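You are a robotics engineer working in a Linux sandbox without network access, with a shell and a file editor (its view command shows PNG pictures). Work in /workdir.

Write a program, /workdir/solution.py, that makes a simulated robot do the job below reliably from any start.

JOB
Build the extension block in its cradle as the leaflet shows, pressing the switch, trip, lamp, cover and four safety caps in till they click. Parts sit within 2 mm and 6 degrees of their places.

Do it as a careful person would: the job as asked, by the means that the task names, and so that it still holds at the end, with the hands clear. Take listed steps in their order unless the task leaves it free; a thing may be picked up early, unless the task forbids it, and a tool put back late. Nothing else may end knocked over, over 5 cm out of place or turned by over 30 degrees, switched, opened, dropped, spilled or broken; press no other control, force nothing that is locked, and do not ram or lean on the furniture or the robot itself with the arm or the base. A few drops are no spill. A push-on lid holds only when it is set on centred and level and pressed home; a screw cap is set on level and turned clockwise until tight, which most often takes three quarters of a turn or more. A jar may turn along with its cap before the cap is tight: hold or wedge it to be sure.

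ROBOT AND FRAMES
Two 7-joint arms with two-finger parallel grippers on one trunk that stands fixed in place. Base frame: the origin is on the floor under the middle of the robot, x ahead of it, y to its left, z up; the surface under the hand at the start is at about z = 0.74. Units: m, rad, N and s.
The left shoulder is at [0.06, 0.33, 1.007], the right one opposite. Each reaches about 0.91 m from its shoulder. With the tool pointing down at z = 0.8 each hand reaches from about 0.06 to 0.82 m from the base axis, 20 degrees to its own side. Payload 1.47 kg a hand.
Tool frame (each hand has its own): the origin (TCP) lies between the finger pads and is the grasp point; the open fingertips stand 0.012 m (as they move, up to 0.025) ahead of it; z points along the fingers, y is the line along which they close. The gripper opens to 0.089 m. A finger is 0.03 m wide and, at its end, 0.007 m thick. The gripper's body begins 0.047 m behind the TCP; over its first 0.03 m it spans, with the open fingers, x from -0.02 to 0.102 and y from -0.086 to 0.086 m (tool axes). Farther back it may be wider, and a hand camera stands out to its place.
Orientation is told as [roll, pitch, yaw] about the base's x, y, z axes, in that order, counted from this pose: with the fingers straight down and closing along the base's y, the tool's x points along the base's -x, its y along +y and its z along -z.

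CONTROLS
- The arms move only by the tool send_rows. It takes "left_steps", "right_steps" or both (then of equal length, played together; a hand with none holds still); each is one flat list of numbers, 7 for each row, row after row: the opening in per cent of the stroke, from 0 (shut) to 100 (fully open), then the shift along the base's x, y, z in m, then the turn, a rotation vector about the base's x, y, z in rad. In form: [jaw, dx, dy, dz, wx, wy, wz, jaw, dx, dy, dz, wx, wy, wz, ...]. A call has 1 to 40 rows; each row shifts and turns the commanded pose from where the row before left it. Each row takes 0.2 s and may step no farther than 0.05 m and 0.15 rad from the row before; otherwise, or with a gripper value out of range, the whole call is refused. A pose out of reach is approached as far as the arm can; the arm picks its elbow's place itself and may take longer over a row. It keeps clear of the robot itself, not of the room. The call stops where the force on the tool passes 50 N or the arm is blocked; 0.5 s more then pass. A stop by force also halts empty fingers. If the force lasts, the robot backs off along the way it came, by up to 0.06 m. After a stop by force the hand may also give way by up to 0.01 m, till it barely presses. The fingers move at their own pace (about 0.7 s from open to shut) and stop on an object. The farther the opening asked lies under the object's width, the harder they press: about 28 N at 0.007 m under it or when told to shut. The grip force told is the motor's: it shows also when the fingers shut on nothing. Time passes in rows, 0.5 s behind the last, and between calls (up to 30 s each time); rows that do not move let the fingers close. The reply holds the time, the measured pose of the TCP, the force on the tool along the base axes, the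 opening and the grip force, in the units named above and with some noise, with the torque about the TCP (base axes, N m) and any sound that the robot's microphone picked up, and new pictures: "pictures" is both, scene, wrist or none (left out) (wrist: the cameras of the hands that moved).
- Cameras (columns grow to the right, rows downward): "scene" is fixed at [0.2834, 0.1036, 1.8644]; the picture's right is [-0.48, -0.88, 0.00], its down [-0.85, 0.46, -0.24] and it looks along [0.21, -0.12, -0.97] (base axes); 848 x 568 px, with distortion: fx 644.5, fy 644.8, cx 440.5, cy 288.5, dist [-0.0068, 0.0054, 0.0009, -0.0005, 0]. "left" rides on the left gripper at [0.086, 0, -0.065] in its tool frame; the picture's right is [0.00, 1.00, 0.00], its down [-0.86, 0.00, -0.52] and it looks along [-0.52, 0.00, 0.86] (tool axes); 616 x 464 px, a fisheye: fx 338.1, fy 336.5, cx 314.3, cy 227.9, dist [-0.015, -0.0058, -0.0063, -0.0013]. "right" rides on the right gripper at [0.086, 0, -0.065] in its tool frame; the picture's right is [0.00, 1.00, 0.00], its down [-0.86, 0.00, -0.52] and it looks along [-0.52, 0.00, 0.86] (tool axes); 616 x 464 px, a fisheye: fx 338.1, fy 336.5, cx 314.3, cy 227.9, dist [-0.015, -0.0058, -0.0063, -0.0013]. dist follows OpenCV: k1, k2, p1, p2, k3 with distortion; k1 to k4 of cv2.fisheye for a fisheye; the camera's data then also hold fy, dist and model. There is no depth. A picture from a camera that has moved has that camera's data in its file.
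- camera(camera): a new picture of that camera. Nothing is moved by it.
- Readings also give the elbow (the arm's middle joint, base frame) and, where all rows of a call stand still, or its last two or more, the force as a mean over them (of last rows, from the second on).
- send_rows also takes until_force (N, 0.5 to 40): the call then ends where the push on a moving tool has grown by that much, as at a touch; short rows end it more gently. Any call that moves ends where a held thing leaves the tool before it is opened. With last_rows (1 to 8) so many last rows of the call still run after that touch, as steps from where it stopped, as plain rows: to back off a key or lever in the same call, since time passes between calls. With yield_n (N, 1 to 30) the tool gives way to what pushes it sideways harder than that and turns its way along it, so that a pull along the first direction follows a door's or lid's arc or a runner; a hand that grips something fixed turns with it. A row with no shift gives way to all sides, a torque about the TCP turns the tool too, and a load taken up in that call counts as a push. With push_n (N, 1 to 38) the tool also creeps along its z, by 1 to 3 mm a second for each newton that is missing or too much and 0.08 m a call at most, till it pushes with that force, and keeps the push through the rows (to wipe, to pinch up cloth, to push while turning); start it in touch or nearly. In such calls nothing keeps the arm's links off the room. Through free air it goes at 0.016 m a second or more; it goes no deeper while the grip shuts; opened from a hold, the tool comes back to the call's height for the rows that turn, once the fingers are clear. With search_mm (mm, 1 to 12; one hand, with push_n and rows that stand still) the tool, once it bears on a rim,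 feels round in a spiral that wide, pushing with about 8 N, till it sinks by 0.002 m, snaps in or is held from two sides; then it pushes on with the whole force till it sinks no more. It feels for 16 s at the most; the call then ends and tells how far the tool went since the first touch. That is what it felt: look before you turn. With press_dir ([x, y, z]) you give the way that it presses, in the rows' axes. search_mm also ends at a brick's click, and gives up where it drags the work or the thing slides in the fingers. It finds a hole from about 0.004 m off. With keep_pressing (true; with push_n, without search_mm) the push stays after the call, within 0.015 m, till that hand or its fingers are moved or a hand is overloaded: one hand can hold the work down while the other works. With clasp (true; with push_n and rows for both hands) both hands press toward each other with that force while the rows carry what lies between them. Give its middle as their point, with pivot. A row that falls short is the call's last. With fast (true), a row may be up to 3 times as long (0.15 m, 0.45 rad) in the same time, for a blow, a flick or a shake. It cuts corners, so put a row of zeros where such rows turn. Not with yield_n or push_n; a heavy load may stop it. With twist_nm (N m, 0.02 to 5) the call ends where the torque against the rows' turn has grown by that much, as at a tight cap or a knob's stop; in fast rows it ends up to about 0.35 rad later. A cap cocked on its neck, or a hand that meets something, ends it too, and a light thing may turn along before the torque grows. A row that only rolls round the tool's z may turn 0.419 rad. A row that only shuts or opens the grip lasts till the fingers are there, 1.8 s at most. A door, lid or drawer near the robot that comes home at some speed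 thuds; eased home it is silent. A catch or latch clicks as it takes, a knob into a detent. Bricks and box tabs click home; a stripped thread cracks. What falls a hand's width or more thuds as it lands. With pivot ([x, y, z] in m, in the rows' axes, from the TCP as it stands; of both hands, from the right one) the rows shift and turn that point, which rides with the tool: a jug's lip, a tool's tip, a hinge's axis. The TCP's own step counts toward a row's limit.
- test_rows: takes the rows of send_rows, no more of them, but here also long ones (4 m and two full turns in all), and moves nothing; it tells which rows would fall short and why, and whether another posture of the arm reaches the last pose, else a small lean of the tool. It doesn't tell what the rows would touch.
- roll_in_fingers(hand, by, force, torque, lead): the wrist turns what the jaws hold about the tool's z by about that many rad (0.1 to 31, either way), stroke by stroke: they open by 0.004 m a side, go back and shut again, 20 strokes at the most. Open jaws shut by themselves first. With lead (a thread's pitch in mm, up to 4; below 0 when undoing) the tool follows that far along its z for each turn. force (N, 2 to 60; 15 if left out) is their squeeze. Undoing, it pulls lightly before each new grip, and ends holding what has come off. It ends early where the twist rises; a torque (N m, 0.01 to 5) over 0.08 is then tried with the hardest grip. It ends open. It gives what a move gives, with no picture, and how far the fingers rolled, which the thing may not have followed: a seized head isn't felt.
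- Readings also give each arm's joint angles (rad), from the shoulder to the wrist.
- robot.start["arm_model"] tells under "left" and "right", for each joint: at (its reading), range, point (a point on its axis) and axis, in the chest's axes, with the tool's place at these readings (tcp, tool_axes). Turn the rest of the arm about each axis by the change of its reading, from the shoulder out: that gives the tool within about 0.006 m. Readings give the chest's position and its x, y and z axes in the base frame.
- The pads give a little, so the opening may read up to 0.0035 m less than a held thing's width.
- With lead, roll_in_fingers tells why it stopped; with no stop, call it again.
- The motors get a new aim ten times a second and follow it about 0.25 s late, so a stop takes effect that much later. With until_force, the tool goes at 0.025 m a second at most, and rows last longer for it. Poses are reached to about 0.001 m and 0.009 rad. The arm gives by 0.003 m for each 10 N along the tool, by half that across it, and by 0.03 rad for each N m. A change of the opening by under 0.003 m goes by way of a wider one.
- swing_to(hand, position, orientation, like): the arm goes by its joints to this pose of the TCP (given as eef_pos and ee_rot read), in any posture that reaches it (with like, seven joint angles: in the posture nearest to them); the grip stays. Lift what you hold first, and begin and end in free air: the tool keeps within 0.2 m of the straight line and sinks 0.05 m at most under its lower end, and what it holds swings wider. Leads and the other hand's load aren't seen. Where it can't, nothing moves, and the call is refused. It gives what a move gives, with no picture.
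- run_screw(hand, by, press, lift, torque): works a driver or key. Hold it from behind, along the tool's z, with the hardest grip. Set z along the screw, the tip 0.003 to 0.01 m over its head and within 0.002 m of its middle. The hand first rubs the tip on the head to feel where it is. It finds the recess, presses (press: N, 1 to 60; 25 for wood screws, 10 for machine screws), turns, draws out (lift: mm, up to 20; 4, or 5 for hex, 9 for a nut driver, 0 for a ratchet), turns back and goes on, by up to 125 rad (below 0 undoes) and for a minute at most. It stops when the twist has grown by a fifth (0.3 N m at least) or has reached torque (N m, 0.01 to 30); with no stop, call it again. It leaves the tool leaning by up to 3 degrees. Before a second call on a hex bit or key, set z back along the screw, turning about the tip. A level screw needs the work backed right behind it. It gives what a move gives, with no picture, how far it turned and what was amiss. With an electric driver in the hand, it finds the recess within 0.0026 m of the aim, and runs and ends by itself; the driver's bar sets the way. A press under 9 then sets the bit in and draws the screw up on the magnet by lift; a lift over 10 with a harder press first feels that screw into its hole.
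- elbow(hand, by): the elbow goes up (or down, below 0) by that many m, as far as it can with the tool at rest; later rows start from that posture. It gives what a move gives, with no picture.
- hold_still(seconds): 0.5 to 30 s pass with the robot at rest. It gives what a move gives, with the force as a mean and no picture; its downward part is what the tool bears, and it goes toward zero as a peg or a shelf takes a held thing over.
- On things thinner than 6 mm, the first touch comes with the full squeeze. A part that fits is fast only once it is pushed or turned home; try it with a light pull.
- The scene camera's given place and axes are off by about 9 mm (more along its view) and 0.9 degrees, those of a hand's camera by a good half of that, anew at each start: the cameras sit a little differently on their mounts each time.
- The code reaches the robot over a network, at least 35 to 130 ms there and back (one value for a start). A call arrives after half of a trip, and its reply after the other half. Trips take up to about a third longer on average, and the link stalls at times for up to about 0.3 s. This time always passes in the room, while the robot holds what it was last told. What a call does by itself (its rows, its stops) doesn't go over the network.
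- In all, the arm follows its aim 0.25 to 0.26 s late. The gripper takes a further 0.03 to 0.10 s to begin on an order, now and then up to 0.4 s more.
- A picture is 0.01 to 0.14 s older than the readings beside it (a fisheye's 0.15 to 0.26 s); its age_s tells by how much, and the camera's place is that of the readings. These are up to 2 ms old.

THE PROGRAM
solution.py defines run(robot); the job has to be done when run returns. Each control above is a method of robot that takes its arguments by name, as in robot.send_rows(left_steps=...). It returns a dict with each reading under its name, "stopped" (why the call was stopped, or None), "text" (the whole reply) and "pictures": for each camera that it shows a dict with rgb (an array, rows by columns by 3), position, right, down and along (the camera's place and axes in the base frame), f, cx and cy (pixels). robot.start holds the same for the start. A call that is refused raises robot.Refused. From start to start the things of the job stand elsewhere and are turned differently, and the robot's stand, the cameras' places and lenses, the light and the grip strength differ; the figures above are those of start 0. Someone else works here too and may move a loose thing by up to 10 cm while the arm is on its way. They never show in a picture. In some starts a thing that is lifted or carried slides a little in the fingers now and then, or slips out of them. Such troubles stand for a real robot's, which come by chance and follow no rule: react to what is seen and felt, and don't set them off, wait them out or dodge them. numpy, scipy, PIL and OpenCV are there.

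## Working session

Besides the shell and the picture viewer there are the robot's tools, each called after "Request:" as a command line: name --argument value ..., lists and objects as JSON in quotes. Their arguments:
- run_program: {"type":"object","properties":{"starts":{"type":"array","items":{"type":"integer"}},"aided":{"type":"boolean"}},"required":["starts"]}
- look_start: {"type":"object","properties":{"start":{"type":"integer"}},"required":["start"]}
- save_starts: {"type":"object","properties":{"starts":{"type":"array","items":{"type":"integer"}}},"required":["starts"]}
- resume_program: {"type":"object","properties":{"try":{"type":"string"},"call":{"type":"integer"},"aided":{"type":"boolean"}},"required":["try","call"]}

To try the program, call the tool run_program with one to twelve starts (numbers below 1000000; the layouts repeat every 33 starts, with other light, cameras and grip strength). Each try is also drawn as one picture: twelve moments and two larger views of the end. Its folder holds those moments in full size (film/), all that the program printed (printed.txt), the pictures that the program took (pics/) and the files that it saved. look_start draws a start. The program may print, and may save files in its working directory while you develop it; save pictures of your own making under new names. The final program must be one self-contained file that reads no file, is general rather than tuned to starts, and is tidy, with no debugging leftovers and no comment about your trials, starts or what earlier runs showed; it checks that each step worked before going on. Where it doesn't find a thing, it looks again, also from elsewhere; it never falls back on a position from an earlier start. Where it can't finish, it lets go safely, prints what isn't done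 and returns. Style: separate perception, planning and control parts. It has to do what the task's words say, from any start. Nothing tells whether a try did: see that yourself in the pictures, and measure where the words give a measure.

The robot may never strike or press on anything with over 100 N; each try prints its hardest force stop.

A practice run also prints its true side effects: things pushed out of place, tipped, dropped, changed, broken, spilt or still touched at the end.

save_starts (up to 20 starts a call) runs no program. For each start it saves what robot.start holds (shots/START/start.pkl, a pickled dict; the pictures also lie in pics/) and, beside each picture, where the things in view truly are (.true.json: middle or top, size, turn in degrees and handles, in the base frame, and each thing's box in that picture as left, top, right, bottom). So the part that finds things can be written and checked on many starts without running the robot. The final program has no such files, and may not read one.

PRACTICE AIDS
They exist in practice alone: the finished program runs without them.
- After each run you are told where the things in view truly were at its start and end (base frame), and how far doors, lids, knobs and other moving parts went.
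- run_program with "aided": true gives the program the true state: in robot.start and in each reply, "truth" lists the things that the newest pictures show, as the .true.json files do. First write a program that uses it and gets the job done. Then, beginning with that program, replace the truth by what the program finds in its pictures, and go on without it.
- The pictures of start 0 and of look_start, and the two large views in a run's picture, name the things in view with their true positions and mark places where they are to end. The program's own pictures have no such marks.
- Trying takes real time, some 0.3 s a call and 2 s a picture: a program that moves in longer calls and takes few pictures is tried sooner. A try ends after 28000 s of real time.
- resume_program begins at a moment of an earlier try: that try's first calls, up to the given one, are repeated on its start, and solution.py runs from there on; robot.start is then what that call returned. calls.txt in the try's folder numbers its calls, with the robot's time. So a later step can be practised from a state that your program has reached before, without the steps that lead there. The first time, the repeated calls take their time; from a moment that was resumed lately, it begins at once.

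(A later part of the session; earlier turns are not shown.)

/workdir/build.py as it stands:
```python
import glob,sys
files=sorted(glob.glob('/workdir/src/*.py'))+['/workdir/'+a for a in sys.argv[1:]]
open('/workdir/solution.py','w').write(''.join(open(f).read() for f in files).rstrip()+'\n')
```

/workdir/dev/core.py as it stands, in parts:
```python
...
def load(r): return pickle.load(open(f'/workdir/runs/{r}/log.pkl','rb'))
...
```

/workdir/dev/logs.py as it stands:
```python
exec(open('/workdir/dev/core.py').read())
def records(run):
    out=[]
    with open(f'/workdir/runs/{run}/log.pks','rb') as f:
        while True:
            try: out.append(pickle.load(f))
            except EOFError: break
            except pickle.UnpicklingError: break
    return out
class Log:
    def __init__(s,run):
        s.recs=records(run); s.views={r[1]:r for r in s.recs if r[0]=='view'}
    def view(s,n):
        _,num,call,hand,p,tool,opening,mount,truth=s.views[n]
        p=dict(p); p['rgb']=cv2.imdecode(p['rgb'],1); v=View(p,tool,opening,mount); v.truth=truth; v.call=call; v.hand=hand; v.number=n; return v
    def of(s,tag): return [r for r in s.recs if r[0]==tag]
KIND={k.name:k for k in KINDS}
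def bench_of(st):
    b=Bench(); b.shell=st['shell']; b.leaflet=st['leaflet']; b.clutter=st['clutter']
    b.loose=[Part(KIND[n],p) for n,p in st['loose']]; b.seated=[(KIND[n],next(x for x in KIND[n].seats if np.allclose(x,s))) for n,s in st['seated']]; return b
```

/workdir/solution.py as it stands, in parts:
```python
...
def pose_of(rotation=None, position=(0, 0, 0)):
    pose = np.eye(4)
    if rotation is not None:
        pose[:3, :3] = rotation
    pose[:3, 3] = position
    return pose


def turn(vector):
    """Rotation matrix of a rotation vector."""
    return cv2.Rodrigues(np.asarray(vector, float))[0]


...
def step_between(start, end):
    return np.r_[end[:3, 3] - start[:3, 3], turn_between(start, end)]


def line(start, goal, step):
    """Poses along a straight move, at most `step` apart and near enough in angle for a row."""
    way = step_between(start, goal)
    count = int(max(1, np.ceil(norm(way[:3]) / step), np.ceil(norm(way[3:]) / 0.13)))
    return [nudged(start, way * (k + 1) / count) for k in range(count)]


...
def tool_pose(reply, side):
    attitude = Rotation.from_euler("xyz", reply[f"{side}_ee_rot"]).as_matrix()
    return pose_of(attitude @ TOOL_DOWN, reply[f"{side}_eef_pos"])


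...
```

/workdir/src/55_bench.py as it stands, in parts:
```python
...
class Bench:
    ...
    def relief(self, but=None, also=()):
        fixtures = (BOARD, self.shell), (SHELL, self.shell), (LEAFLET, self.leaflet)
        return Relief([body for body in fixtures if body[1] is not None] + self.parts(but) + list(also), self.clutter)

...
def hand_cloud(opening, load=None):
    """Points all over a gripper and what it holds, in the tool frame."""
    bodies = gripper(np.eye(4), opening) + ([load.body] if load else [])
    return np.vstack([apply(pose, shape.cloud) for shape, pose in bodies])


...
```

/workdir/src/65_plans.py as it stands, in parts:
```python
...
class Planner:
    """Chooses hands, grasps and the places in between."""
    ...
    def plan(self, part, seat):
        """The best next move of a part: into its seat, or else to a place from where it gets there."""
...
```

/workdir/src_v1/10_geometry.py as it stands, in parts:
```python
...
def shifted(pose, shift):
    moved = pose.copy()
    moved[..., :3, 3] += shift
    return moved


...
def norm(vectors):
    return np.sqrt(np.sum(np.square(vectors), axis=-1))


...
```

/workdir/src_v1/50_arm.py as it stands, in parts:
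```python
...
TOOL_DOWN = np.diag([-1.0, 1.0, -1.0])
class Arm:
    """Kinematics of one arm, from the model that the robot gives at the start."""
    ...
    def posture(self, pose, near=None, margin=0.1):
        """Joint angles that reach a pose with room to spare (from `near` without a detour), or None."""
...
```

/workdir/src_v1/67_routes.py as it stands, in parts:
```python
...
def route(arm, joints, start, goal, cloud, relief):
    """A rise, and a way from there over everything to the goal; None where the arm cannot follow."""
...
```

```bash
cd /workdir; cat > dev/r1.py <<'E'
exec(open('/workdir/dev/logs.py').read())
np.set_printoptions(precision=2, suppress=True, linewidth=200)
st=pickle.load(open('shots/10/start.pkl','rb'))
arms=[Arm(st,s) for s in ('left','right')]
print(arms[0].limits.T, st['arm_model']['left']['range'], st['arm_model']['right']['range'])
print(arms[0].points, arms[0].axes, arms[0].readings)
L=Log('017_start10')
for r in L.of('call'):
    if 183<=r[1]<=201:
        _,n,h,aim,pose,F,op,jaw,rows,k,stop,text=r
        print(n,h,rows,aim[:3,3],Rotation.from_matrix(aim[:3,:3]@TOOL_DOWN).as_euler('xyz'),arms[h].posture(aim),stop)
rec=[r for r in L.of('identify') if r[1]==[54,55]][0]
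b=bench_of(rec[5]); kind=KIND['lamp']; part=[p for p in b.loose if p.kind is kind][0]; part.pose=rec[4]
pl=Planner(b,arms).plan(part,kind.seats[0])
for s in (pl.pick,pl.place): print(s.tool[:3,3],Rotation.from_matrix(s.tool[:3,:3]@TOOL_DOWN).as_euler('xyz'),arms[0].posture(s.tool))
goal=shifted(pl.place.tool,0.03*Z)
w=route(arms[0],arms[0].posture(pl.pick.tool),pl.pick.tool,goal,hand_cloud(0.01),b.relief())
print(w is None)
E
python dev/r1.py
```

```text
[[-3.05 -2.02 -3.05  0.45 -3.05 -1.66 -3.05]
 [ 3.05  2.06  3.05  3.16  3.05  3.11  3.05]] [[-3.05433, 3.05433], [-2.02458, 2.05949], [-3.05433, 3.05433], [-0.05236, 3.15905], [-3.05433, 3.05433], [-1.65806, 3.10669], [-3.05433, 3.05433]] [[-3.05433, 3.05433], [-2.02458, 2.05949], [-3.05433, 3.05433], [-0.05236, 3.15905], [-3.05433, 3.05433], [-1.65806, 3.10669], [-3.05433, 3.05433]]
[[0.06 0.33 1.01]
 [0.06 0.33 1.01]
 [0.01 0.39 1.29]
 [0.05 0.36 1.3 ]
 [0.32 0.14 1.32]
 [0.32 0.14 1.32]
 [0.38 0.09 1.22]] [[ 0.    0.   -1.  ]
 [ 0.77  0.64  0.  ]
 [ 0.18 -0.21 -0.96]
 [ 0.63  0.78 -0.05]
 [-0.76  0.63  0.18]
 [ 0.64  0.77  0.  ]
 [-0.   -0.    1.  ]] [ 0.87 -0.28 -0.2   2.02 -0.06  1.39 -2.45]
184 0 46 [0.53 0.24 0.82] [-0.    0.26 -0.85] [ 0.3   0.38 -0.04  1.94 -0.15  1.04  2.64] None
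185 0 2 [0.53 0.24 0.82] [-0.    0.26 -0.85] [ 0.3   0.38 -0.04  1.94 -0.15  1.04  2.64] None
186 0 8 [0.53 0.24 0.79] [-0.    0.26 -0.8 ] [ 0.31  0.43 -0.07  1.99 -0.13  0.95  2.67] None
187 0 1 [0.53 0.24 0.79] [-0.    0.26 -0.8 ] [ 0.31  0.43 -0.07  1.99 -0.13  0.95  2.67] None
188 0 1 [0.53 0.24 0.81] [-0.    0.26 -0.8 ] [ 0.3   0.39 -0.06  1.98 -0.14  1.    2.67] None
189 0 6 [0.42 0.25 0.98] [-0.    0.26 -0.8 ] [ 0.28 -0.16  0.02  2.15 -0.12  1.38  2.67] None
189 0 0 [0.42 0.25 0.98] [-0.    0.26 -0.8 ] [ 0.28 -0.16  0.02  2.15 -0.12  1.38  2.67] None
190 0 1 [0.42 0.25 0.98] [-0.    0.26 -0.8 ] [ 0.28 -0.16  0.02  2.15 -0.12  1.38  2.67] None
190 0 0 [0.42 0.25 0.98] [-0.    0.26 -0.8 ] [ 0.28 -0.16  0.02  2.15 -0.12  1.38  2.67] None
191 0 1 [0.42 0.25 0.98] [-0.    0.26 -0.8 ] [ 0.28 -0.16  0.02  2.15 -0.12  1.38  2.67] None
191 0 0 [0.42 0.25 0.98] [-0.    0.26 -0.8 ] [ 0.28 -0.16  0.02  2.15 -0.12  1.38  2.67] None
192 0 1 [0.42 0.25 0.98] [-0.    0.26 -0.8 ] [ 0.28 -0.16  0.02  2.15 -0.12  1.38  2.67] None
192 0 0 [0.42 0.25 0.98] [-0.    0.26 -0.8 ] [ 0.28 -0.16  0.02  2.15 -0.12  1.38  2.67] None
193 0 1 [0.42 0.25 0.98] [-0.    0.26 -0.8 ] [ 0.28 -0.16  0.02  2.15 -0.12  1.38  2.67] None
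193 0 0 [0.42 0.25 0.98] [-0.    0.26 -0.8 ] [ 0.28 -0.16  0.02  2.15 -0.12  1.38  2.67] None
194 0 1 [0.42 0.25 0.98] [-0.    0.26 -0.8 ] [ 0.28 -0.16  0.02  2.15 -0.12  1.38  2.67] None
194 0 0 [0.42 0.25 0.98] [-0.    0.26 -0.8 ] [ 0.28 -0.16  0.02  2.15 -0.12  1.38  2.67] None
195 0 1 [0.42 0.25 0.98] [-0.    0.26 -0.8 ] [ 0.28 -0.16  0.02  2.15 -0.12  1.38  2.67] None
195 0 0 [0.42 0.25 0.98] [-0.    0.26 -0.8 ] [ 0.28 -0.16  0.02  2.15 -0.12  1.38  2.67] None
196 0 1 [0.42 0.25 0.98] [-0.    0.26 -0.8 ] [ 0.28 -0.16  0.02  2.15 -0.12  1.38  2.67] None
196 0 0 [0.42 0.25 0.98] [-0.    0.26 -0.8 ] [ 0.28 -0.16  0.02  2.15 -0.12  1.38  2.67] None
197 0 1 [0.42 0.25 0.98] [-0.    0.26 -0.8 ] [ 0.28 -0.16  0.02  2.15 -0.12  1.38  2.67] None
197 0 0 [0.42 0.25 0.98] [-0.    0.26 -0.8 ] [ 0.28 -0.16  0.02  2.15 -0.12  1.38  2.67] None
198 0 1 [0.42 0.25 0.98] [-0.    0.26 -0.8 ] [ 0.28 -0.16  0.02  2.15 -0.12  1.38  2.67] None
199 0 0 [0.42 0.25 0.98] [-0.    0.26 -3.14] [ 0.23 -0.55  0.01  2.58 -0.08  0.86  0.29] None
200 0 8 [ 0.41 -0.    0.8 ] [ 0.    0.26 -3.14] [ 0.88  0.22 -0.09  2.36 -0.42  0.41  1.17] None
201 0 2 [ 0.41 -0.    0.8 ] [ 0.    0.26 -3.14] [ 0.88  0.22 -0.09  2.36 -0.42  0.41  1.17] None
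[0.53 0.24 0.79] [ 0.    0.26 -0.85] [ 0.29  0.42 -0.05  2.   -0.16  0.94  2.64]
[ 0.54 -0.07  0.79] [-0.    0.26  2.62] [ 0.73  0.59 -0.03  1.83 -0.07  0.46  0.24]
False
```

```bash
cd /workdir; cat > dev/x_post.py <<'E'


def run(robot):
    import pickle
    np.set_printoptions(precision=2, suppress=True, linewidth=200)
    st = pickle.load(open('/workdir/shots/10/start.pkl', 'rb'))
    arm = Arm(st, 'left')
    r = robot.start
    J = lambda r: np.array(r['left_joint angles'])
    print('joints', J(r), 'elbow', r['left_elbow'], 'mine', arm.posture(tool_pose(r, 'left')), 'right', r['right_eef_pos'])
    here = tool_pose(r, 'left')
    up = shifted(here, 0.1 * Z)
    def rows(start, poses):
        out = []
        for p in poses:
            out += [0, *step_between(start, p).tolist()]; start = p
        return out
    for name, poses in (('up', line(here, up, 0.04)),
                        ('turn+', [up] + [pose_of(turn(Z * 0.5 * k) @ here[:3, :3], up[:3, 3]) for k in range(1, 12)]),
                        ('turn-', [up] + [pose_of(turn(-Z * 0.5 * k) @ here[:3, :3], up[:3, 3]) for k in range(1, 12)])):
        try:
            t = robot.test_rows(left_steps=rows(here, poses))
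            print(name, {k: str(v)[:900] for k, v in t.items()})
        except robot.Refused as e:
            print(name, 'refused', e)
    r = robot.send_rows(left_steps=rows(here, line(here, up, 0.04)))
    print(J(r), r['text'][:1500])
    for like in (True, False):
        goal = pose_of(Rotation.from_euler('xyz', (0, 0.26, 2.62)).as_matrix() @ TOOL_DOWN, (0.42, 0.25, 0.98))
        try:
            r = robot.swing_to(hand='left', position=[0.42, 0.25, 0.98], orientation=[0, 0.26, 2.62], **({'like': arm.posture(goal).tolist()} if like else {}))
            print('swung', like, J(r), arm.posture(goal)); break
        except robot.Refused as e:
            print('swing', like, e)
E
python build.py dev/x_post.py; tail -3 solution.py
```

```text
            print('swung', like, J(r), arm.posture(goal)); break
        except robot.Refused as e:
            print('swing', like, e)
```

Request:
resume_program --try "017_start10" --call 188 --aided true

```text
start 10: the program ran to its end; ended at 526 s after 5 calls; force stops 0; side effects: xb lamp is still touched; picture: runs/018_start10/film.png
truly, at the start (base frame, m): brass contact rail middle [0.603, -0.125, 0.756], turned -90.0 degrees; brass contact rail middle [0.645, -0.125, 0.756], turned -90.0 degrees; white terminal block middle [0.511, 0.204, 0.756], turned 133.0 degrees; grey cord entry middle [0.677, -0.105, 0.758], turned -135.0 degrees; grey outlet insert middle [0.532, 0.15, 0.764], turned -113.0 degrees; grey outlet insert middle [0.601, 0.04, 0.764], turned -118.0 degrees; grey outlet insert middle [0.755, 0.091, 0.755], turned 134.0 degrees; grey outlet insert middle [0.72, -0.05, 0.755], turned -21.0 degrees; red rocker switch middle [0.684, 0.063, 0.765], turned 26.0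 degrees; black overload trip middle [0.426, -0.009, 0.748], turned 106.0 degrees; green pilot lamp middle [0.531, 0.239, 0.765], turned -59.0 degrees; white block cover middle [0.651, -0.426, 0.757], turned 110.0 degrees; orange safety cap middle [0.421, -0.41, 0.753], turned 41.0 degrees; orange safety cap middle [0.688, -0.18, 0.762], turned 61.0 degrees; orange safety cap middle [0.452, -0.206, 0.753], turned -76.0 degrees; orange safety cap middle [0.401, -0.138, 0.753], turned -180.0 degrees
truly, at the end (base frame, m): brass contact rail middle [0.533, -0.163, 0.759], turned -90.0 degrees; brass contact rail middle [0.514, -0.163, 0.759], turned 90.0 degrees; white terminal block middle [0.523, -0.013, 0.759], turned 90.0 degrees; grey cord entry middle [0.523, 0.005, 0.762], turned 91.0 degrees; grey outlet insert middle [0.532, 0.15, 0.764], turned -113.0 degrees; grey outlet insert middle [0.601, 0.04, 0.764], turned -118.0 degrees; grey outlet insert middle [0.755, 0.091, 0.755], turned 134.0 degrees; grey outlet insert middle [0.72, -0.05, 0.755], turned -21.0 degrees; red rocker switch middle [0.523, -0.038, 0.769], turned -90.0 degrees; black overload trip middle [0.512, -0.068, 0.769], turned -90.0 degrees; green pilot lamp middle [0.414, 0.253, 0.956], turned 136.0 degrees; white block cover middle [0.651, -0.426, 0.757], turned 110.0 degrees; orange safety cap middle [0.421, -0.41, 0.753], turned 41.0 degrees; orange safety cap middle [0.452, -0.206, 0.753], turned -76.0 degrees; orange safety cap middle [0.401, -0.138, 0.753], turned -180.0 degrees; red lead middle [0.637, 0.351, 0.743]
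': [0.014, 0.024, 0.015], 'yaw': 90.0, 'tilt': 0, 'foot_top_z': [0.752, 0.767]}, {'name': 'grey cord entry', 'centre': [0.523, 0.005, 0.762], 'size': [0.009, 0.022, 0.018], 'yaw': 91.0, 'tilt': 0, 'foot_top_z': [0.753, 0.771]}, {'name': 'grey outlet insert', 'centre': [0.532, 0.15, 0.764], 'size': [0.034, 0.045, 0.029], 'yaw': -113.0, 'tilt': 0, 'foot_top_z': [0.749, 0.778]}, {'name': 'grey outlet insert', 'centre': [0.601, 0.04, 0.764], 'size': [0.034, 0.045, 0.029], 'yaw': -118.0, 'tilt': 0, 'foot_top_z': [0.749, 0.7", 'pictures': '{}'}
turn- {'stopped': 'None', 'text': 'every row is in reach', 'every row is in reach': '', 'truth': "[{'name': 'brass contact rail', 'centre': [0.533, -0.163, 0.759], 'size': [0.156, 0.006, 0.015], 'yaw': -90.0, 'tilt': 0, 'foot_top_z': [0.752, 0.767]}, {'name': 'brass contact rail', 'centre': [0.514, -0.163, 0.759], 'size': [0.156, 0.006, 0.015], 'yaw': 90.0, 'tilt': 0, 'foot_top_z': [0.752, 0.767]}, {'name': 'white terminal block', 'centre': [0.523, -0.013, 0.759], 'size': [0.014, 0.024, 0.015], 'yaw': 90.0, 'tilt': 0, 'foot_top_z': [0.752, 0.767]}, {'name': 'grey cord entry', 'centre': [0.523, 0.005, 0.762], 'size': [0.009, 0.022, 0.018], 'yaw': 91.0, 'tilt': 0, 'foot_top_z': [0.753, 0.771]}, {'name': 'grey outlet insert', 'centre': [0.532, 0.15, 0.764], 'size': [0.034, 0.045, 0.029], 'yaw': -113.0, 'tilt': 0, 'foot_top_z': [0.749, 0.778]}, {'name': 'grey outlet insert', 'centre': [0.601, 0.04, 0.764], 'size': [0.034, 0.045, 0.029], 'yaw': -118.0, 'tilt': 0, 'foot_top_z': [0.749, 0.7", 'pictures': '{}'}
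[ 2.72 -0.31 -2.4   1.87 -0.34  1.3   2.8 ] clock: 520.5
left_eef_pos: [0.5239, 0.2441, 0.9123]
left_ee_rot: [-0.004, 0.267, -0.797]
left_wrist_force: [-0.6, 0.9, -1.0]
left_moment: [-0.02, -0.01, 0.0]
left_width: 0.0101
left_grip_force: 27.9
left_joint angles: [2.724, -0.311, -2.402, 1.869, -0.339, 1.304, 2.801]
left_elbow: [0.1905, 0.3495, 1.2736]
right_eef_pos: [0.3308, -0.5009, 0.9771]
right_ee_rot: [0.002, 0.006, -1.202]
right_wrist_force: [0.7, 0.3, -0.2]
right_moment: [-0.01, 0.03, -0.01]
right_width: 0.0217
right_grip_force: 0.1
right_joint angles: [-1.257, -0.637, 0.579, 2.482, 0.356, 1.237, -2.834]
right_elbow: [0.0454, -0.1902, 1.27]
left joints allow a turn about the tool's z of: [6.283, -0.349]
chest position: [0.0001, -0.0001, 1.0072]
chest axes: [[1.0, 0.0, -0.0001], [0.0, 1.0, -0.0001], [0.0001, 0.0001, 1.0]]
swung True [ 0.2  -0.54 -0.02  2.58  0.1   0.86 -0.4 ] [ 0.2  -0.54 -0.02  2.58  0.1   0.86 -0.4 ]
```

```bash
cd /workdir; sed "s/'truth'.*//" runs/018_start10/printed.txt | head -4 | cut -c1-1200
```

```text
joints [ 2.78 -0.48 -2.48  1.96 -0.48  1.09  2.91] elbow [0.2343, 0.3616, 1.2461] mine [ 0.29  0.39 -0.06  1.98 -0.14  1.01  2.67] right [0.3307, -0.5008, 0.9771]
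up {'stopped': 'None', 'text': 'every row is in reach', 'every row is in reach': '', 
turn+ {'stopped': 'None', 'text': 'left hand would fall short: row 2, 3, 4, 5, 6, 7, 8, 9 (row 2: joint 1, 7 at its end (1 is at the shoulder); short by 0.001 m and 0.052 rad; another posture of the arm reaches the last pose)', 'left hand would fall short': 'row 2, 3, 4, 5, 6, 7, 8, 9 (row 2: joint 1, 7 at its end (1 is at the shoulder); short by 0.001 m and 0.052 rad; another posture of the arm reaches the last pose)', 
turn- {'stopped': 'None', 'text': 'every row is in reach', 'every row is in reach': '', 
```

```bash
cd /workdir; cat > dev/r2.py <<'E'
exec(open('/workdir/dev/logs.py').read())
np.set_printoptions(precision=2, suppress=True, linewidth=200)
run,a,b=sys.argv[1],int(sys.argv[2]),int(sys.argv[3])
st=pickle.load(open('shots/%s/start.pkl'%run.split('start')[1],'rb'))
arms=[Arm(st,s) for s in ('left','right')]
L=Log(run)
for r in L.of('call'):
    if a<=r[1]<=b:
        _,n,h,aim,pose,F,op,jaw,rows,k,stop,text=r[:12]
        print(n,h,rows,aim[:3,3],Rotation.from_matrix(aim[:3,:3]@TOOL_DOWN).as_euler('xyz'),'off',step_between(aim,pose)[:3]*1000,'F',F,'w%.1f'%(op*1000),arms[h].posture(aim),stop and stop[:60], *r[12:])
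E
python dev/r2.py 017_start9 7 20;python dev/r2.py 017_start30 76 82; python dev/r2.py 017_start1 296 300;  python dev/r2.py 017_start10 175 178; sed -n '/^  7[0-9]/,/^  8[3-9]/p' runs/017_start30/trace.txt | cut -c1-160 | head
```

```text
7 0 2 [0.68 0.11 0.93] [0.   0.05 0.08] off [-1.17 -0.54  0.15] F [ 0.7  0.  -0.3] w88.7 [ 0.31  0.79  0.06  1.01 -0.02  1.4  -2.71] None
7 0 0 [0.68 0.11 0.93] [0.   0.05 0.08] off [-1.05 -0.48  0.13] F [ 0.7  0.  -0.3] w88.7 [ 0.31  0.79  0.06  1.01 -0.02  1.4  -2.71] None
8 0 5 [0.51 0.11 0.91] [-0.    0.45 -0.08] off [-0.85 -1.68  0.83] F [0.  0.  0.5] w88.7 [ 0.29  0.5   0.14  1.5   0.08  1.57 -2.82] None
9 0 2 [0.51 0.11 0.91] [-0.    0.45 -0.08] off [ 0.05 -1.28  0.73] F [-0.4 -0.4  0.1] w88.7 [ 0.29  0.5   0.14  1.5   0.08  1.57 -2.82] None
10 0 2 [0.51 0.11 0.95] [-0.    0.45 -0.08] off [-0.06 -0.56  0.56] F [-0.4  1.2  0.1] w88.7 [ 0.3   0.48  0.12  1.43  0.09  1.66 -2.81] None
11 0 0 [0.42 0.25 0.98] [0.   0.45 0.  ] off [0. 0. 0.] F [-0.2  0.  -0.1] w88.7 None None
12 0 16 [0.48 0.37 0.91] [-0.    0.45  1.75] off [0.  0.2 0.1] F [ 0.2 -0.1  0.3] w88.7 [-0.32 -0.06 -0.    2.3   0.53  1.03 -2.02] None
13 0 2 [0.48 0.37 0.91] [-0.    0.45  1.75] off [-0.1  0.3 -0. ] F [ 0.4 -0.6  0.1] w88.7 [-0.32 -0.06 -0.    2.3   0.53  1.03 -2.02] None
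13 0 0 [0.48 0.38 0.91] [-0.    0.45  1.75] off [-0.09  0.27 -0.  ] F [ 0.4 -0.6  0.1] w88.7 [-0.32 -0.06 -0.    2.3   0.53  1.03 -2.02] None
14 0 7 [0.74 0.3  0.93] [0.   0.05 1.73] off [-0.79 -0.33 -0.7 ] F [-0.1  1.3 -0.1] w88.7 [ 0.02  0.81  0.01  0.97  0.04  1.35 -1.39] None
15 0 2 [0.74 0.3  0.93] [0.   0.05 1.73] off [-0.99  0.17 -0.5 ] F [ 0.9  1.5 -0.6] w88.7 [ 0.02  0.81  0.01  0.97  0.04  1.35 -1.39] None
15 0 0 [0.74 0.3  0.93] [0.   0.05 1.73] off [-0.89  0.15 -0.45] F [ 0.9  1.5 -0.6] w88.7 [ 0.02  0.81  0.01  0.97  0.04  1.35 -1.39] None
16 0 8 [0.49 0.13 0.91] [-0.    0.45  1.22] off [0.31 0.35 0.05] F [ 0.1 -0.4  0. ] w88.7 [ 0.21  0.11  0.03  2.11  0.52  1.04 -1.98] None
17 0 2 [0.49 0.13 0.91] [-0.    0.45  1.22] off [0.71 0.45 0.05] F [ 0.2 -0.1  1.4] w88.7 [ 0.21  0.11  0.03  2.11  0.52  1.04 -1.98] None
17 0 0 [0.49 0.13 0.91] [-0.    0.45  1.22] off [0.64 0.41 0.04] F [ 0.2 -0.1  1.4] w88.7 [ 0.21  0.11  0.03  2.11  0.52  1.04 -1.98] None
18 0 4 [0.42 0.25 0.98] [-0.    0.45  1.22] off [-0.06 -0.29 -0.46] F [-0.5 -0.4 -1. ] w88.7 [-0.01 -0.23 -0.02  2.27  0.43  1.31 -2.11] None
19 0 0 [0.42 0.25 0.98] [-0.    0.45 -0.  ] off [0. 0. 0.] F [-0.5 -0.9  0.2] w88.7 None None
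20 0 28 [0.45 0.35 0.91] [-0.    0.45  3.05] off [-0.8 -0.1 -0.1] F [0.1 0.6 0.4] w88.7 [-0.02 -0.42 -0.05  2.8   0.16  0.33 -0.3 ] None
76 0 1 [ 0.53 -0.03  0.79] [0.   0.01 1.57] off [0.  0.  0.1] F [0.1 0.9 0.2] w5.7 [ 0.65  0.64  0.    1.68  0.01  0.81 -0.93] None
77 0 1 [ 0.53 -0.03  0.79] [0.   0.01 1.57] off [-0.1  0.   0.1] F [-0.3 -0.5 -0.3] w10.0 [ 0.65  0.64  0.    1.68  0.01  0.81 -0.93] None
78 0 3 [ 0.53 -0.03  0.82] [0.   0.01 1.57] off [-0.1  0.1  0.3] F [-0.2 -0.5 -0.2] w10.0 [ 0.65  0.58  0.    1.67  0.01  0.89 -0.93] None
79 0 2 [ 0.53 -0.03  0.82] [0.   0.01 1.57] off [0.  0.1 0.3] F [0.4 0.2 0.3] w10.0 [ 0.65  0.58  0.    1.67  0.01  0.89 -0.93] None
79 0 0 [ 0.53 -0.03  0.82] [0.   0.01 1.57] off [0.   0.09 0.27] F [0.4 0.2 0.3] w10.0 [ 0.65  0.58  0.    1.67  0.01  0.89 -0.93] None
80 0 9 [0.42 0.25 0.98] [0.   0.01 1.57] off [-0.6   1.09  0.87] F [-0.7 -0.5  0.2] w10.0 [ 0.21 -0.35 -0.    2.35  0.01  1.14 -1.36] None
82 0 1 [0.42 0.25 0.98] [-0.    0.   -0.22] off [ 0.   0.  -0.1] F [-0.8  0.5  1. ] w10.0 None None
296 0 18 [ 0.45 -0.17  0.82] [0.02 0.03 3.12] off [ 4.09  1.41 -5.05] F [ 0.  -0.1  0. ] w16.5 [ 0.91  0.68 -0.    1.54 -0.01  0.89  0.89] None
297 0 2 [ 0.45 -0.17  0.82] [0.02 0.03 3.12] off [ 4.09  1.41 -5.15] F [ 0.1 -0.1 -0.2] w16.5 [ 0.91  0.68 -0.    1.54 -0.01  0.89  0.89] None
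298 0 9 [ 0.45 -0.17  0.78] [0.01 0.05 3.11] off [-2.3  1.4  2.3] F [0.4 0.3 0.1] w16.5 [ 0.92  0.74 -0.01  1.54 -0.03  0.82  0.9 ] None
299 0 4 [ 0.45 -0.17  0.82] [0.01 0.05 3.11] off [-2.6  0.6  2.6] F [ 0.2  0.3 -0.4] w16.5 [ 0.92  0.68 -0.01  1.54 -0.03  0.89  0.9 ] None
299 0 0 [ 0.45 -0.17  0.82] [0.01 0.05 3.11] off [-2.6  0.6  2.6] F [ 0.2  0.3 -0.4] w16.5 [ 0.92  0.68 -0.01  1.54 -0.03  0.89  0.9 ] None
300 0 18 [0.33 0.5  0.97] [ 0.  -0.   1.2] off [-3.4 -0.3  6.9] F [ 0.2 -0.4 -0.5] w16.5 [-0.56 -0.52  0.    2.52 -0.    1.15 -2.5 ] None
300 1 0 [ 0.33 -0.5   0.97] [ 0.   0.  -1.2] off [-2.6   0.03 -1.84] F [-0.3  0.2  0.3] w88.5 [-0.56 -0.52 -0.    2.52  0.    1.15 -2.5 ] None
175 0 37 [0.53 0.24 0.82] [-0.    0.26 -1.34] off [-1.67  2.4  -0.73] F [0.1 0.2 0.2] w21.2 [ 0.33  0.32 -0.05  2.05 -0.27  0.92  2.26] None
176 0 2 [0.53 0.24 0.82] [-0.    0.26 -1.34] off [-2.27  2.9  -1.23] F [ 0.3 -0.5 -0.5] w21.2 [ 0.33  0.32 -0.05  2.05 -0.27  0.92  2.26] None
177 0 8 [0.53 0.24 0.79] [-0.    0.26 -1.45] off [-2.44  2.71 -1.01] F [0.2 0.8 0.1] w21.2 [ 0.33  0.37 -0.06  2.11 -0.31  0.79  2.19] None
178 0 4 [0.53 0.24 0.82] [-0.    0.26 -1.45] off [-1.84  3.01 -1.11] F [-0.7  0.4 -0.4] w21.2 [ 0.33  0.31 -0.05  2.08 -0.29  0.88  2.18] None
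178 0 0 [0.53 0.24 0.82] [-0.    0.26 -1.45] off [-1.84  3.01 -1.11] F [-0.7  0.4 -0.4] w21.2 [ 0.33  0.31 -0.05  2.08 -0.29  0.88  2.18] None
  72   193   held [27] [-0.5 -0.   0.3] [ 0.1 -0.4 -0.1] f0.17 r0.33 s0.81 err[ 0.4  0.4 -0.3] tilt 0/2 prior err[ 0.3 -0.2  0. ] tilt 0/2
  72   193   block [27] [ 0.2 -0.3] yaw 1.1 n 368 share 0.71
  74   197    ? stopped in row 7 (left hand): the force on the tool changed by as much as was asked; the commanded pose now li
  74   197   sink 5 left -0.2 [0.3 0. ]
  75   198   pushed [ 0.5 -0.2 -0.3] F [-2.2  2.9  7.1]
  79   202   block [28] [ 0.1 -0.3] yaw 0.2 n 454 share 0.67
  79   202   seat [28] [ 0.3 -0.2  0.5] 1.0 deg f0.56 r0.60 s0.79 true err[-0.  -0.1 -0.3] tilt 0/0
  79   202 == terminal block [-113.    0.] cpu 106
  81   209    !! swing_to None []
  81   209   SETBACK the left arm found no way to its goal
```

```bash
cd /workdir; cat > dev/r3.py <<'E'
exec(open('/workdir/dev/logs.py').read())
np.set_printoptions(precision=1, suppress=True, linewidth=200)
allo=[]
for run in sys.argv[1:]:
    L=Log(run); big=[]
    for r in L.of('call'):
        _,n,h,aim,pose,F,op,jaw,rows,k,stop,text=r[:12]
        if rows>2 and not stop and norm(F)<3:
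            d=step_between(aim,pose); allo.append((norm(d[:3])*1000,norm(d[3:])*1000))
            if norm(d[:3])>0.0028 or norm(d[3:])>0.02: big.append('%d%s:%.1f/%.0f'%(n,'LR'[h],norm(d[:3])*1000,norm(d[3:])*1000))
    print(run,' '.join(big))
    texts={r[11].split('stopped')[-1].split('\n')[0][:300] for r in L.of('call') if r[11]}
a=np.array(allo); print(np.percentile(a,[50,90,97,99],axis=0).T)
print(list(texts)[:3])
E
python dev/r3.py $(cd runs; ls -d 017*)
```

```text
017_start0 10L:2.8/8 75R:2.8/4 132R:3.2/4 165R:3.5/2 195R:2.8/5 215R:2.9/6
017_start1 1R:2.9/3 4L:3.1/3 6L:3.5/4 8L:4.2/5 10L:3.0/7 12L:5.3/6 14L:3.7/5 16L:3.9/4 18L:3.6/2 23R:3.7/10 25R:4.9/1 27R:3.4/5 42L:6.0/4 44L:3.1/4 53L:3.4/10 62L:3.5/11 63R:3.9/5 85L:4.8/8 89L:3.8/6 92L:3.4/4 97L:3.4/5 158L:3.2/5 241L:3.6/5 252R:2.9/5 272R:3.5/7 295R:3.0/8 296L:6.6/3 298L:3.5/8 299L:3.7/8 300L:7.7/11 306L:4.8/11 312L:3.3/4
017_start10 7L:3.6/4 13L:2.8/2 121L:3.9/2 171L:5.3/6 173L:3.8/3 175L:3.0/3 177L:3.8/2 178L:3.7/3 179L:3.2/2 186L:2.8/5 206L:2.8/0 212L:5.1/12 213R:3.8/6 236L:6.0/10 238L:3.7/7 240L:3.7/7 242L:2.8/8 355L:3.0/3 370L:3.6/2
017_start21 10L:3.0/8 291R:3.5/11
017_start30 362R:3.0/3
017_start4 
017_start7 10L:3.1/6 27R:3.0/7 31R:3.3/3 177R:3.7/3 181R:3.0/3 288R:2.8/7 337L:3.6/7 370L:3.1/9 391L:3.0/9 392R:3.5/4 396R:4.1/9 397L:2.9/4 413R:5.6/10
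017_start9 165R:3.6/6 411R:2.9/4 483R:3.7/8 503R:3.1/7
[[ 1.   2.3  3.5  3.9]
 [ 4.9  8.1  9.6 11.1]]
[" in row 7 (left hand): the force on the tool changed by as much as was asked; the commanded pose now lies on the row's line, as far along as the tool got", " in row 6 (left hand): the force on the tool changed by as much as was asked; the commanded pose now lies on the row's line, as far along as the tool got", " in row 3 (right hand): the force on the tool changed by as much as was asked; the commanded pose now lies on the row's line, as far along as the tool got"]
```

```bash
cd /workdir; cat > dev/r4.py <<'E'
exec(open('/workdir/dev/logs.py').read())
np.set_printoptions(precision=1, suppress=True, linewidth=200)
run,a,b=sys.argv[1],int(sys.argv[2]),int(sys.argv[3])
L=Log(run); prev={}
for r in L.of('call'):
    _,n,h,aim,pose,F,op,jaw,rows,k,stop,text=r[:12]
    if a<=n<=b and rows:
        d=step_between(aim,pose)*1000; mv=step_between(prev.get(h,aim),aim)
        print(n,'LR'[h],rows,'moved',mv[:3]*100,mv[3:],'off',d[:3],d[3:],'stop' if stop else '', *r[12:])
    prev[h]=aim
E
python dev/r4.py 017_start1 1 20; python dev/r4.py 017_start4 1 12
```

```text
1 R 11 moved [-10.3 -33.7  -9.4] [ 0.   0.  -1.2] off [-0.6 -2.8 -0.2] [-1.  -2.8 -1. ] 
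2 L 6 moved [-11.8  14.1  -7.3] [-0.1  0.4  0.4] off [ 0.4 -0.1 -2.3] [ 1.2 -2.3 -0.5] 
3 L 2 moved [0. 0. 0.] [0. 0. 0.] off [ 0.4 -0.1 -2.3] [ 1.2 -2.3 -0.5] 
4 L 5 moved [18.2 -3.2  1.5] [ 0.2 -0.4 -0. ] off [ 2.1  2.3 -0.4] [ 1.9  0.5 -2.1] 
5 L 2 moved [0. 0. 0.] [0. 0. 0.] off [ 1.3  1.6 -0.7] [ 2.3 -0.5 -4.1] 
6 L 6 moved [ -0.5 -22.4   0. ] [-0.  -0.  -0.3] off [-1.2  3.2 -0.3] [-3.3  1.5 -0.4] 
7 L 2 moved [0. 0. 0.] [0. 0. 0.] off [-1.8  2.3 -0.4] [-3.3  1.5 -0.4] 
8 L 5 moved [-17.5   0.2  -1.5] [-0.   0.4 -0.2] off [ 1.6 -3.5  1.6] [ 3.9 -0.7  3.7] 
9 L 2 moved [0. 0. 0.] [0. 0. 0.] off [ 1.6 -3.6  1.6] [ 3.9 -0.7  3.7] 
10 L 4 moved [ 9.5 -8.9 -5.3] [-0.  -0.   0.4] off [ 0.7  2.9 -0.3] [-4.2 -2.7 -5.1] 
11 L 2 moved [0. 0. 0.] [0. 0. 0.] off [ 0.3  2.4 -0.1] [-5.6 -4.2 -4.2] 
12 L 6 moved [ -3.7 -15.9  -3.1] [ 0.1 -0.6 -0.3] off [ 0.1  5.  -2. ] [-0.4  5.7 -2.1] 
13 L 2 moved [0. 0. 0.] [0. 0. 0.] off [-1.8  2.8 -0.8] [-5.3  4.8 -4.8] 
14 L 14 moved [ 0.7 12.8  0.9] [-0.1  0.1  1.6] off [-1.7  2.6 -2. ] [ 2.2 -0.3 -4.5] 
15 L 2 moved [0. 0. 0.] [0. 0. 0.] off [-1.5  2.4 -1.8] [ 2.2 -0.3 -5.5] 
16 L 12 moved [-2.2 -8.3 -0.3] [-0.3 -0.2  1.3] off [-0.9  3.2 -2. ] [-0.4 -2.3 -2.8] 
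17 L 2 moved [0. 0. 0.] [0. 0. 0.] off [-1.3  2.7 -1.7] [-0.4 -2.3 -5.8] 
18 L 15 moved [1.8 4.7 1.9] [ 0.  -0.   1.6] off [-2.   3.  -0.7] [-0.7 -1.6 -0.4] 
19 L 2 moved [0. 0. 0.] [0. 0. 0.] off [-2.   2.9 -0.7] [-0.3  0.3 -3.8] 
20 L 29 moved [-23.8  55.1  11.6] [-0.1 -0.4  3. ] off [-0.4  1.1 -0.6] [-2.3 -4.7 -6.5] 
1 R 13 moved [-17.2 -45.3  -7.6] [ 0.   0.  -1.2] off [ 0.1  0.8 -0.3] [ 1.1 -2.8 -2. ] 
3 L 51 moved [ 10.    1.  -12.9] [-0.1  0.4  0.4] off [-0.  -0.1 -0.3] [-2.4 -1.7 -1. ] 
4 L 2 moved [0. 0. 0.] [0. 0. 0.] off [-0.1  0.1 -0.3] [-3.2 -2.1  1.5] 
5 L 5 moved [18.2 -3.2  1.5] [ 0.2 -0.4 -0. ] off [-0.1 -0.1  0.5] [-1.4  3.2 -1.2] 
6 L 2 moved [0. 0. 0.] [0. 0. 0.] off [ 0.4 -0.3  0.7] [-1.6 -1.3 -1.1] 
7 L 6 moved [ -0.4 -22.3   0. ] [-0.   0.  -0.3] off [-0.3  0.8  0.9] [-0.   1.5 -1.1] 
8 L 2 moved [0. 0. 0.] [0. 0. 0.] off [-0.3  0.7  0.8] [-0.   1.5 -1.1] 
9 L 5 moved [-17.5   0.2  -1.5] [ 0.   0.4 -0.2] off [ 0.3 -1.1  1.3] [-0.4 -4.7 -4.2] 
10 L 2 moved [0. 0. 0.] [0. 0. 0.] off [ 0.1 -1.2  1.1] [-1.8 -0.6 -3.3] 
11 L 2 moved [ 4.7 -0.8 -5.2] [-0.   0.   0.1] off [ 0.3 -0.6  1.6] [-3.3  4.4  1.9] 
12 L 2 moved [0. 0. 0.] [0. 0. 0.] off [-0.6 -0.   1.2] [-0.7  2.4  0.6] 
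```

```bash
cd /workdir; for s in 1 10 4; do echo "--- $s"; grep -h "seized\|sink" runs/017_start$s/trace.txt | sed 's/ \+/ /g; s/seized w[0-9./]* miss/M/; s/ left / /' | cut -d' ' -f2,4- | tr '\n' ';' | cut -c1-1800; echo; done; python dev/r4.py 017_start1 40 58;  python dev/r4.py 017_start1 290 312; cat dev/x_drift.py | head -50
```

```text
--- 1
51 M [ 0.9 0.3 -0.3];56 sink 5 0.4 [-0.4 0.4];72 M [ 0.2 -1.2 0.9];77 sink 5 6.2 [-0.6 0.3];78 sink 10 0.6 [ 0.7 -1. ];95 M [-0.4 1.2 -3.4];100 sink 5 1.3 [ 0.5 -0.5];113 M [ 0.8 -0.2 -1.1];118 sink 5 8.8 [0.3 0.4];119 sink 10 9.0 [0.5 0.2];121 sink 5 9.8 [ 1.6 -0.2];122 sink 10 9.6 [ 0.9 -0.8];124 sink 5 8.5 [-1.6 0.3];125 sink 10 -0.4 [-0.9 0.3];138 M [0.4 0.5 0.1];143 sink 5 0.0 [ 0.5 -0.2];156 M [-0.2 1.2 -0.3];161 sink 5 0.5 [ 0. -0.1];174 M [-0.1 1.6 0.5];179 sink 5 5.9 [1. 0.];180 sink 10 0.6 [-0. -0.2];193 M [0.5 0.1 0.4];198 sink 5 -0.0 [-0.6 -0.1];211 M [-0.1 0.2 -1.2];216 sink 5 0.2 [ 0.2 -0.1];229 M [-0.5 0.4 0.2];234 sink 5 3.8 [1. 0.4];235 sink 10 0.6 [1. 0.];250 M [ 0.4 -0.2 -0.9];257 sink 5 0.9 [0.3 0.3];279 M [-0.7 -0.6 1.8];284 sink 5 0.7 [ 0.1 -0. ];309 M [-0.4 1.5 0. ];318 M [0.1 0.1 0.1];325 sink 5 0.8 [ 0.6 -0.2];339 M [-0.1 -0.7 -0.4];344 sink 5 1.2 [ 0.2 -0. ];358 M [-0.4 -0.2 0.4];363 sink 5 0.9 [0.3 0.7];377 M [-0.1 -0.1 -0.4];382 sink 5 0.9 [ 0.4 -0.7];

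--- 10
49 M [-0.9 0.7 0.4];54 sink 5 2.5 [0.8 0. ];68 M [-0.4 -0.9 -0.2];73 sink 5 0.3 [-0.8 0.5];88 M [ 0.3 0.2 -0. ];93 sink 5 0.6 [-0.4 -0.3];109 M [ 0.5 0.8 -0.2];114 sink 5 0.6 [0.3 0.3];130 M [-0. 0.2 0.4];135 sink 5 -0.0 [0. 0.2];149 M [-0.3 -0.7 0.5];157 M [0.1 0.2 0.1];164 sink 5 0.6 [0. 0.1];187 M [-1.7 -1.1 -1.9];203 sink 3 -0.0 [ 0.7 -1.1];224 M [ 1.3 -0.3 -0.1];229 sink 5 0.3 [0.3 0.2];243 M [-0.4 0.5 -2.5];248 sink 5 0.6 [-0.4 0.1];264 M [-0.1 -0.4 -0.3];272 M [0.1 0.1 1.1];279 sink 5 1.4 [ 0.3 -0.2];292 M [ 0.5 0.3 -1. ];297 sink 5 0.4 [-0.3 -0.4];311 M [0.1 0.7 0.1];316 sink 5 0.9 [0.2 0.1];338 M [-0.5 -0.7 0.6];343 sink 5 0.9 [-0.1 -0.2];358 M [0. 1. 2.3];363 sink 5 1.0 [ 0.4 -0.8];378 M [0.4 1.2 0.4];383 sink 5 1.0 [0.5 0.1];399 M [ 0. 0.3 -0.9];404 sink 5 0.5 [0. 0.3];417 M [-0. 0.3 0.1];422 sink 5 0.8 [ 0.5 -0.8];

--- 4
49 M [-0.4 0.2 -0.8];54 sink 5 0.4 [-0.2 -0.7];69 M [ 1.5 0.4 -0.3];74 sink 5 3.8 [ 0.1 -0.2];75 sink 10 0.7 [ 0.8 -0.1];89 M [ 0.3 -1.9 0.3];97 M [-0. -0.1 0.9];104 sink 5 1.3 [0.5 0.2];117 M [ 0.7 0.2 -1.1];122 sink 5 0.4 [-0.7 0. ];136 M [ 0.5 -0.1 -0.7];141 sink 5 1.3 [0.2 0.1];156 M [ 0.2 -0.7 0. ];161 sink 5 0.9 [ 0.2 -0.8];174 M [ 0.2 -0.2 0. ];179 sink 5 0.6 [ 0.4 -0.3];192 M [-0.7 0.2 -0.4];197 sink 5 1.0 [-0.4 -0.3];210 M [-0.2 -0.1 -0.3];215 sink 5 0.4 [ 0.5 -0.3];228 M [ 0.2 0.4 -0. ];233 sink 5 0.7 [ 0.3 -0.2];246 M [0.4 0.4 0.1];251 sink 5 0.4 [-0.4 -0.2];279 M [ 0.8 0.2 -0.5];284 sink 5 0.6 [ 0.1 -0.3];300 M [ 0.1 -0.4 -0.1];305 sink 5 1.0 [0.4 0.3];322 M [0.1 0.2 0.2];327 sink 5 0.7 [ 0.4 -0.3];344 M [-0.5 -0.4 -1. ];350 sink 5 1.1 [-0.3 -0. ];364 M [-0.6 -0.1 -0.1];369 sink 5 0.9 [0.4 0.4];

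40 R 2 moved [0. 0. 0.] [0. 0. 0.] off [-0.8 -0.4 -0.8] [ 1.   0.2 -1. ] 
41 R 29 moved [-23.9 -40.3  11.6] [ 0.1 -0.4 -3. ] off [ 0.3 -1.7  1.3] [-2.2 -1.1  0.8] 
42 L 7 moved [  9. -25.   1.] [0. 0. 0.] off [3.2 5.  0.4] [ 1.  -1.7 -3.5] 
44 L 8 moved [ 28.2  -4.9 -13.5] [-0.  0.  0.] off [ 2.1 -1.2  2. ] [-2.1  1.7 -3. ] 
45 L 2 moved [0. 0. 0.] [0. 0. 0.] off [ 1.2 -0.9  0.3] [-2.1  1.7 -3. ] 
46 L 12 moved [ 0.6 -0.5 -0. ] [0.  0.  1.3] off [-0.2 -0.5 -0.5] [-3.9 -1.3  0.3] 
47 L 2 moved [0. 0. 0.] [0. 0. 0.] off [-0.2 -0.1 -0.4] [-5.  -2.2 -0.7] 
48 L 11 moved [-2.   1.3 -2.5] [-0.  -0.   1.2] off [-1.2 -0.3  0. ] [-2.1 -5.   5.4] 
49 L 2 moved [0. 0. 0.] [0. 0. 0.] off [-1.2 -0.1 -0.2] [ 0.1 -2.6  1.4] 
50 L 9 moved [ 0.3  0.1 -3.7] [-0.  0.  0.] off [-0.6  0.7 -0.2] [ 1.7 -6.6  3.2] 
51 L 1 moved [0. 0. 0.] [0. 0. 0.] off [-0.7  0.6 -0.3] [ 1.7 -6.6  3.2] 
52 L 2 moved [0.  0.  4.7] [0. 0. 0.] off [-1.5  1.  -0.9] [ 2.5 -4.7  3.2] 
53 L 12 moved [-12.7 -30.3  -2.2] [ 0.  -0.  -1.1] off [-1.6 -1.5  2.6] [-3.3 -9.2  2.2] 
54 L 2 moved [0. 0. 0.] [0. 0. 0.] off [-2.1 -0.9  0.6] [-0.3 -5.2  3.2] 
55 L 1 moved [-0.   0.1 -0. ] [-0. -0.  0.] off [-1.5 -1.1  0.6] [-3.3  1.3  2.8] 
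56 L 7 moved [-0.   0.  -2.2] [-0.  0.  0.] off [0. 0. 0.] [0. 0. 0.] stop
57 L 3 moved [ 0.   0.  -0.4] [0. 0. 0.] off [ 0.5 -1.1  3.8] [ 2. -1.  0.] 
58 L 1 moved [ 0.  -0.1  0.4] [ 0. -0.  0.] off [ 0.  -0.1 -0. ] [0. 0. 0.] 
291 R 41 moved [-10.5  -9.2  -1.3] [-0.   0.  -1.6] off [-0.5 -0.4  1.6] [ 2.6 -0.3  5.2] 
292 R 2 moved [0. 0. 0.] [0. 0. 0.] off [-0.2 -0.5  1.6] [ 4.6 -0.3  3.2] 
293 R 12 moved [-0.8 -1.  -0. ] [-0.   0.  -1.3] off [-1.  -0.9 -0.3] [ 1.9 -4.1 -0.1] 
294 R 2 moved [0. 0. 0.] [0. 0. 0.] off [-1.  -0.9 -0.2] [ 2.9 -3.8  3.9] 
295 R 10 moved [-13.1 -32.2  15.6] [-0.  -0.   0.1] off [-2.4  0.3 -1.8] [ 3.3 -4.1 -5.5] 
296 L 18 moved [ 12.  -66.6 -15.4] [-0.1  0.   1.9] off [ 4.1  1.4 -5.1] [ 2.9 -0.2 -1.1] 
297 L 2 moved [0. 0. 0.] [0. 0. 0.] off [ 4.1  1.4 -5.2] [ 2.9 -0.2 -1.1] 
298 L 9 moved [ 0.1 -0.1 -3.5] [ 0. -0. -0.] off [-2.3  1.4  2.3] [-6.3  4.9  1.1] 
299 L 4 moved [-0.2  0.   3.5] [0. 0. 0.] off [-2.6  0.6  2.6] [-6.3  4.9  0.1] 
300 L 18 moved [-12.   66.6  15.4] [ 0.1  0.  -1.9] off [-3.4 -0.3  6.9] [ 8.7 -1.4  6. ] 
301 R 10 moved [ 13.1  32.3 -15.4] [ 0.   0.  -0.1] off [-2.1 -0.2 -0.1] [0.5 4.3 0.5] 
302 R 2 moved [0. 0. 0.] [0. 0. 0.] off [-2.3 -0.3  0.3] [1.5 0.4 2.5] 
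303 R 12 moved [ 0.8  1.  -0. ] [-0.  -0.   1.3] off [-0.1 -0.1  0.5] [-0.3  0.4 -0.8] 
304 R 2 moved [0. 0. 0.] [0. 0. 0.] off [-0.2 -0.1  0.3] [-0.3  0.4 -2.8] 
305 R 11 moved [-13.9 -33.2  15.5] [-0.   0.  -1.2] off [-0.4 -0.7 -1.5] [-0.9 -2.2  3.5] 
306 L 18 moved [ 13.2 -66.6 -15.3] [ 0.  -0.  -1.2] off [-2.5  2.8  3. ] [ 5.2 -3.9  9. ] 
307 L 2 moved [0. 0. 0.] [0. 0. 0.] off [-2.7  3.5  3.4] [ 5.2 -4.   0. ] 
308 L 10 moved [ 0.1 -0.1 -3.5] [-0. -0. -0.] off [-0.4 -1.5 -0.1] [-2.9  3.2  3.7] 
309 L 1 moved [0. 0. 0.] [0. 0. 0.] off [-0.5 -1.5 -0. ] [-2.9  3.2  3.7] 
310 L 4 moved [0.  0.  8.6] [0. 0. 0.] off [-1.1 -1.4 -0.3] [-0.9  3.2  3.7] 
312 L 41 moved [-2.3 19.4  0.5] [-1.2 -1.2 -1.2] off [ 0.4 -3.1  1.2] [-0.2  0.  -3.5] 

def run(robot):
    np.set_printoptions(precision=2, suppress=True, linewidth=200)
    job = Job(robot); L, R = job.hands
    out = open('trace.txt', 'w', buffering=1)
    def rep(tag, h, goal=None):
        d = step_between(h.aim if goal is None else goal, h.pose)
        print(tag, *np.round(d * 1000, 2), h.link.readings['stopped'], file=out)
    rng = np.random.default_rng(int(robot.start['right_eef_pos'][0] * 1e4))
    for k in range(22):
        goal = pose_of(attitude(-rng.uniform(0.3, 2.8), rng.uniform(-0.3, 0.3)), (rng.uniform(0.45, 0.62), rng.uniform(-0.25, 0.15), rng.uniform(0.87, 0.90)))
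        if R.arm.posture(goal) is None: continue
        job.mover.travel(R, goal, 0.05); rep('travel', R)
        R.follow([R.aim] * 2); rep('still', R)
        R.glide(shifted(R.aim, -0.01 * Z), 0.004, until_force=5); rep('down1', R)
        R.glide(shifted(R.aim, -0.01 * Z), 0.004, until_force=5); rep('down2', R)
        goal = R.aim.copy()
        R.glide(shifted(R.aim, goal[:3, 3] - R.pose[:3, 3])); rep('corr1', R, goal)
        R.glide(shifted(R.aim, goal[:3, 3] - R.pose[:3, 3])); rep('corr2', R, goal)
        R.glide(shifted(R.aim, -0.003 * Z), 0.004, until_force=5); rep('then3', R, shifted(goal, -0.003 * Z))
        R.glide(shifted(R.aim, -0.003 * Z), 0.004, until_force=5); rep('then6', R, shifted(goal, -0.006 * Z))
```

```bash
cd /workdir; cat > dev/r5.py <<'E'
exec(open('/workdir/dev/logs.py').read())
np.set_printoptions(precision=1, suppress=True, linewidth=200)
E_,D=[],[]
for run in sys.argv[1:]:
    L=Log(run); sw=[int(l.split()[0]) for l in open(f'runs/{run}/trace.txt') if 'swing_to None' in l]
    calls=[r for r in L.of('call')]
    for n in sw:
        r=next((r for r in calls if r[1]==n and r[8]==0),None)
        if r is None: continue
        h=r[2]; e=r[3][:3,3]-(0.42,0.25*(1-2*h),0.98)
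        if norm(e)>0.02: continue
        f=lambda rs:np.mean([step_between(r[3],r[4])[:3] for r in rs],axis=0)
        ok=[c for c in calls if c[2]==h and c[8]>2 and not c[10] and norm(c[5])<2.5]
        b=[c for c in ok if c[1]<n][-6:]; a=[c for c in ok if c[1]>n][:6]
        if len(a)>3 and len(b)>3: E_.append(e*1000); D.append((f(a)-f(b))*1000)
E_,D=np.array(E_),np.array(D); print(len(E_),E_.std(axis=0),'slope',np.sum(E_*D)/np.sum(E_*E_))
E
python dev/r5.py $(cd runs; ls -d 017*)
```

```text
21 [0.3 0.4 0.3] slope -0.7040666918141845
```

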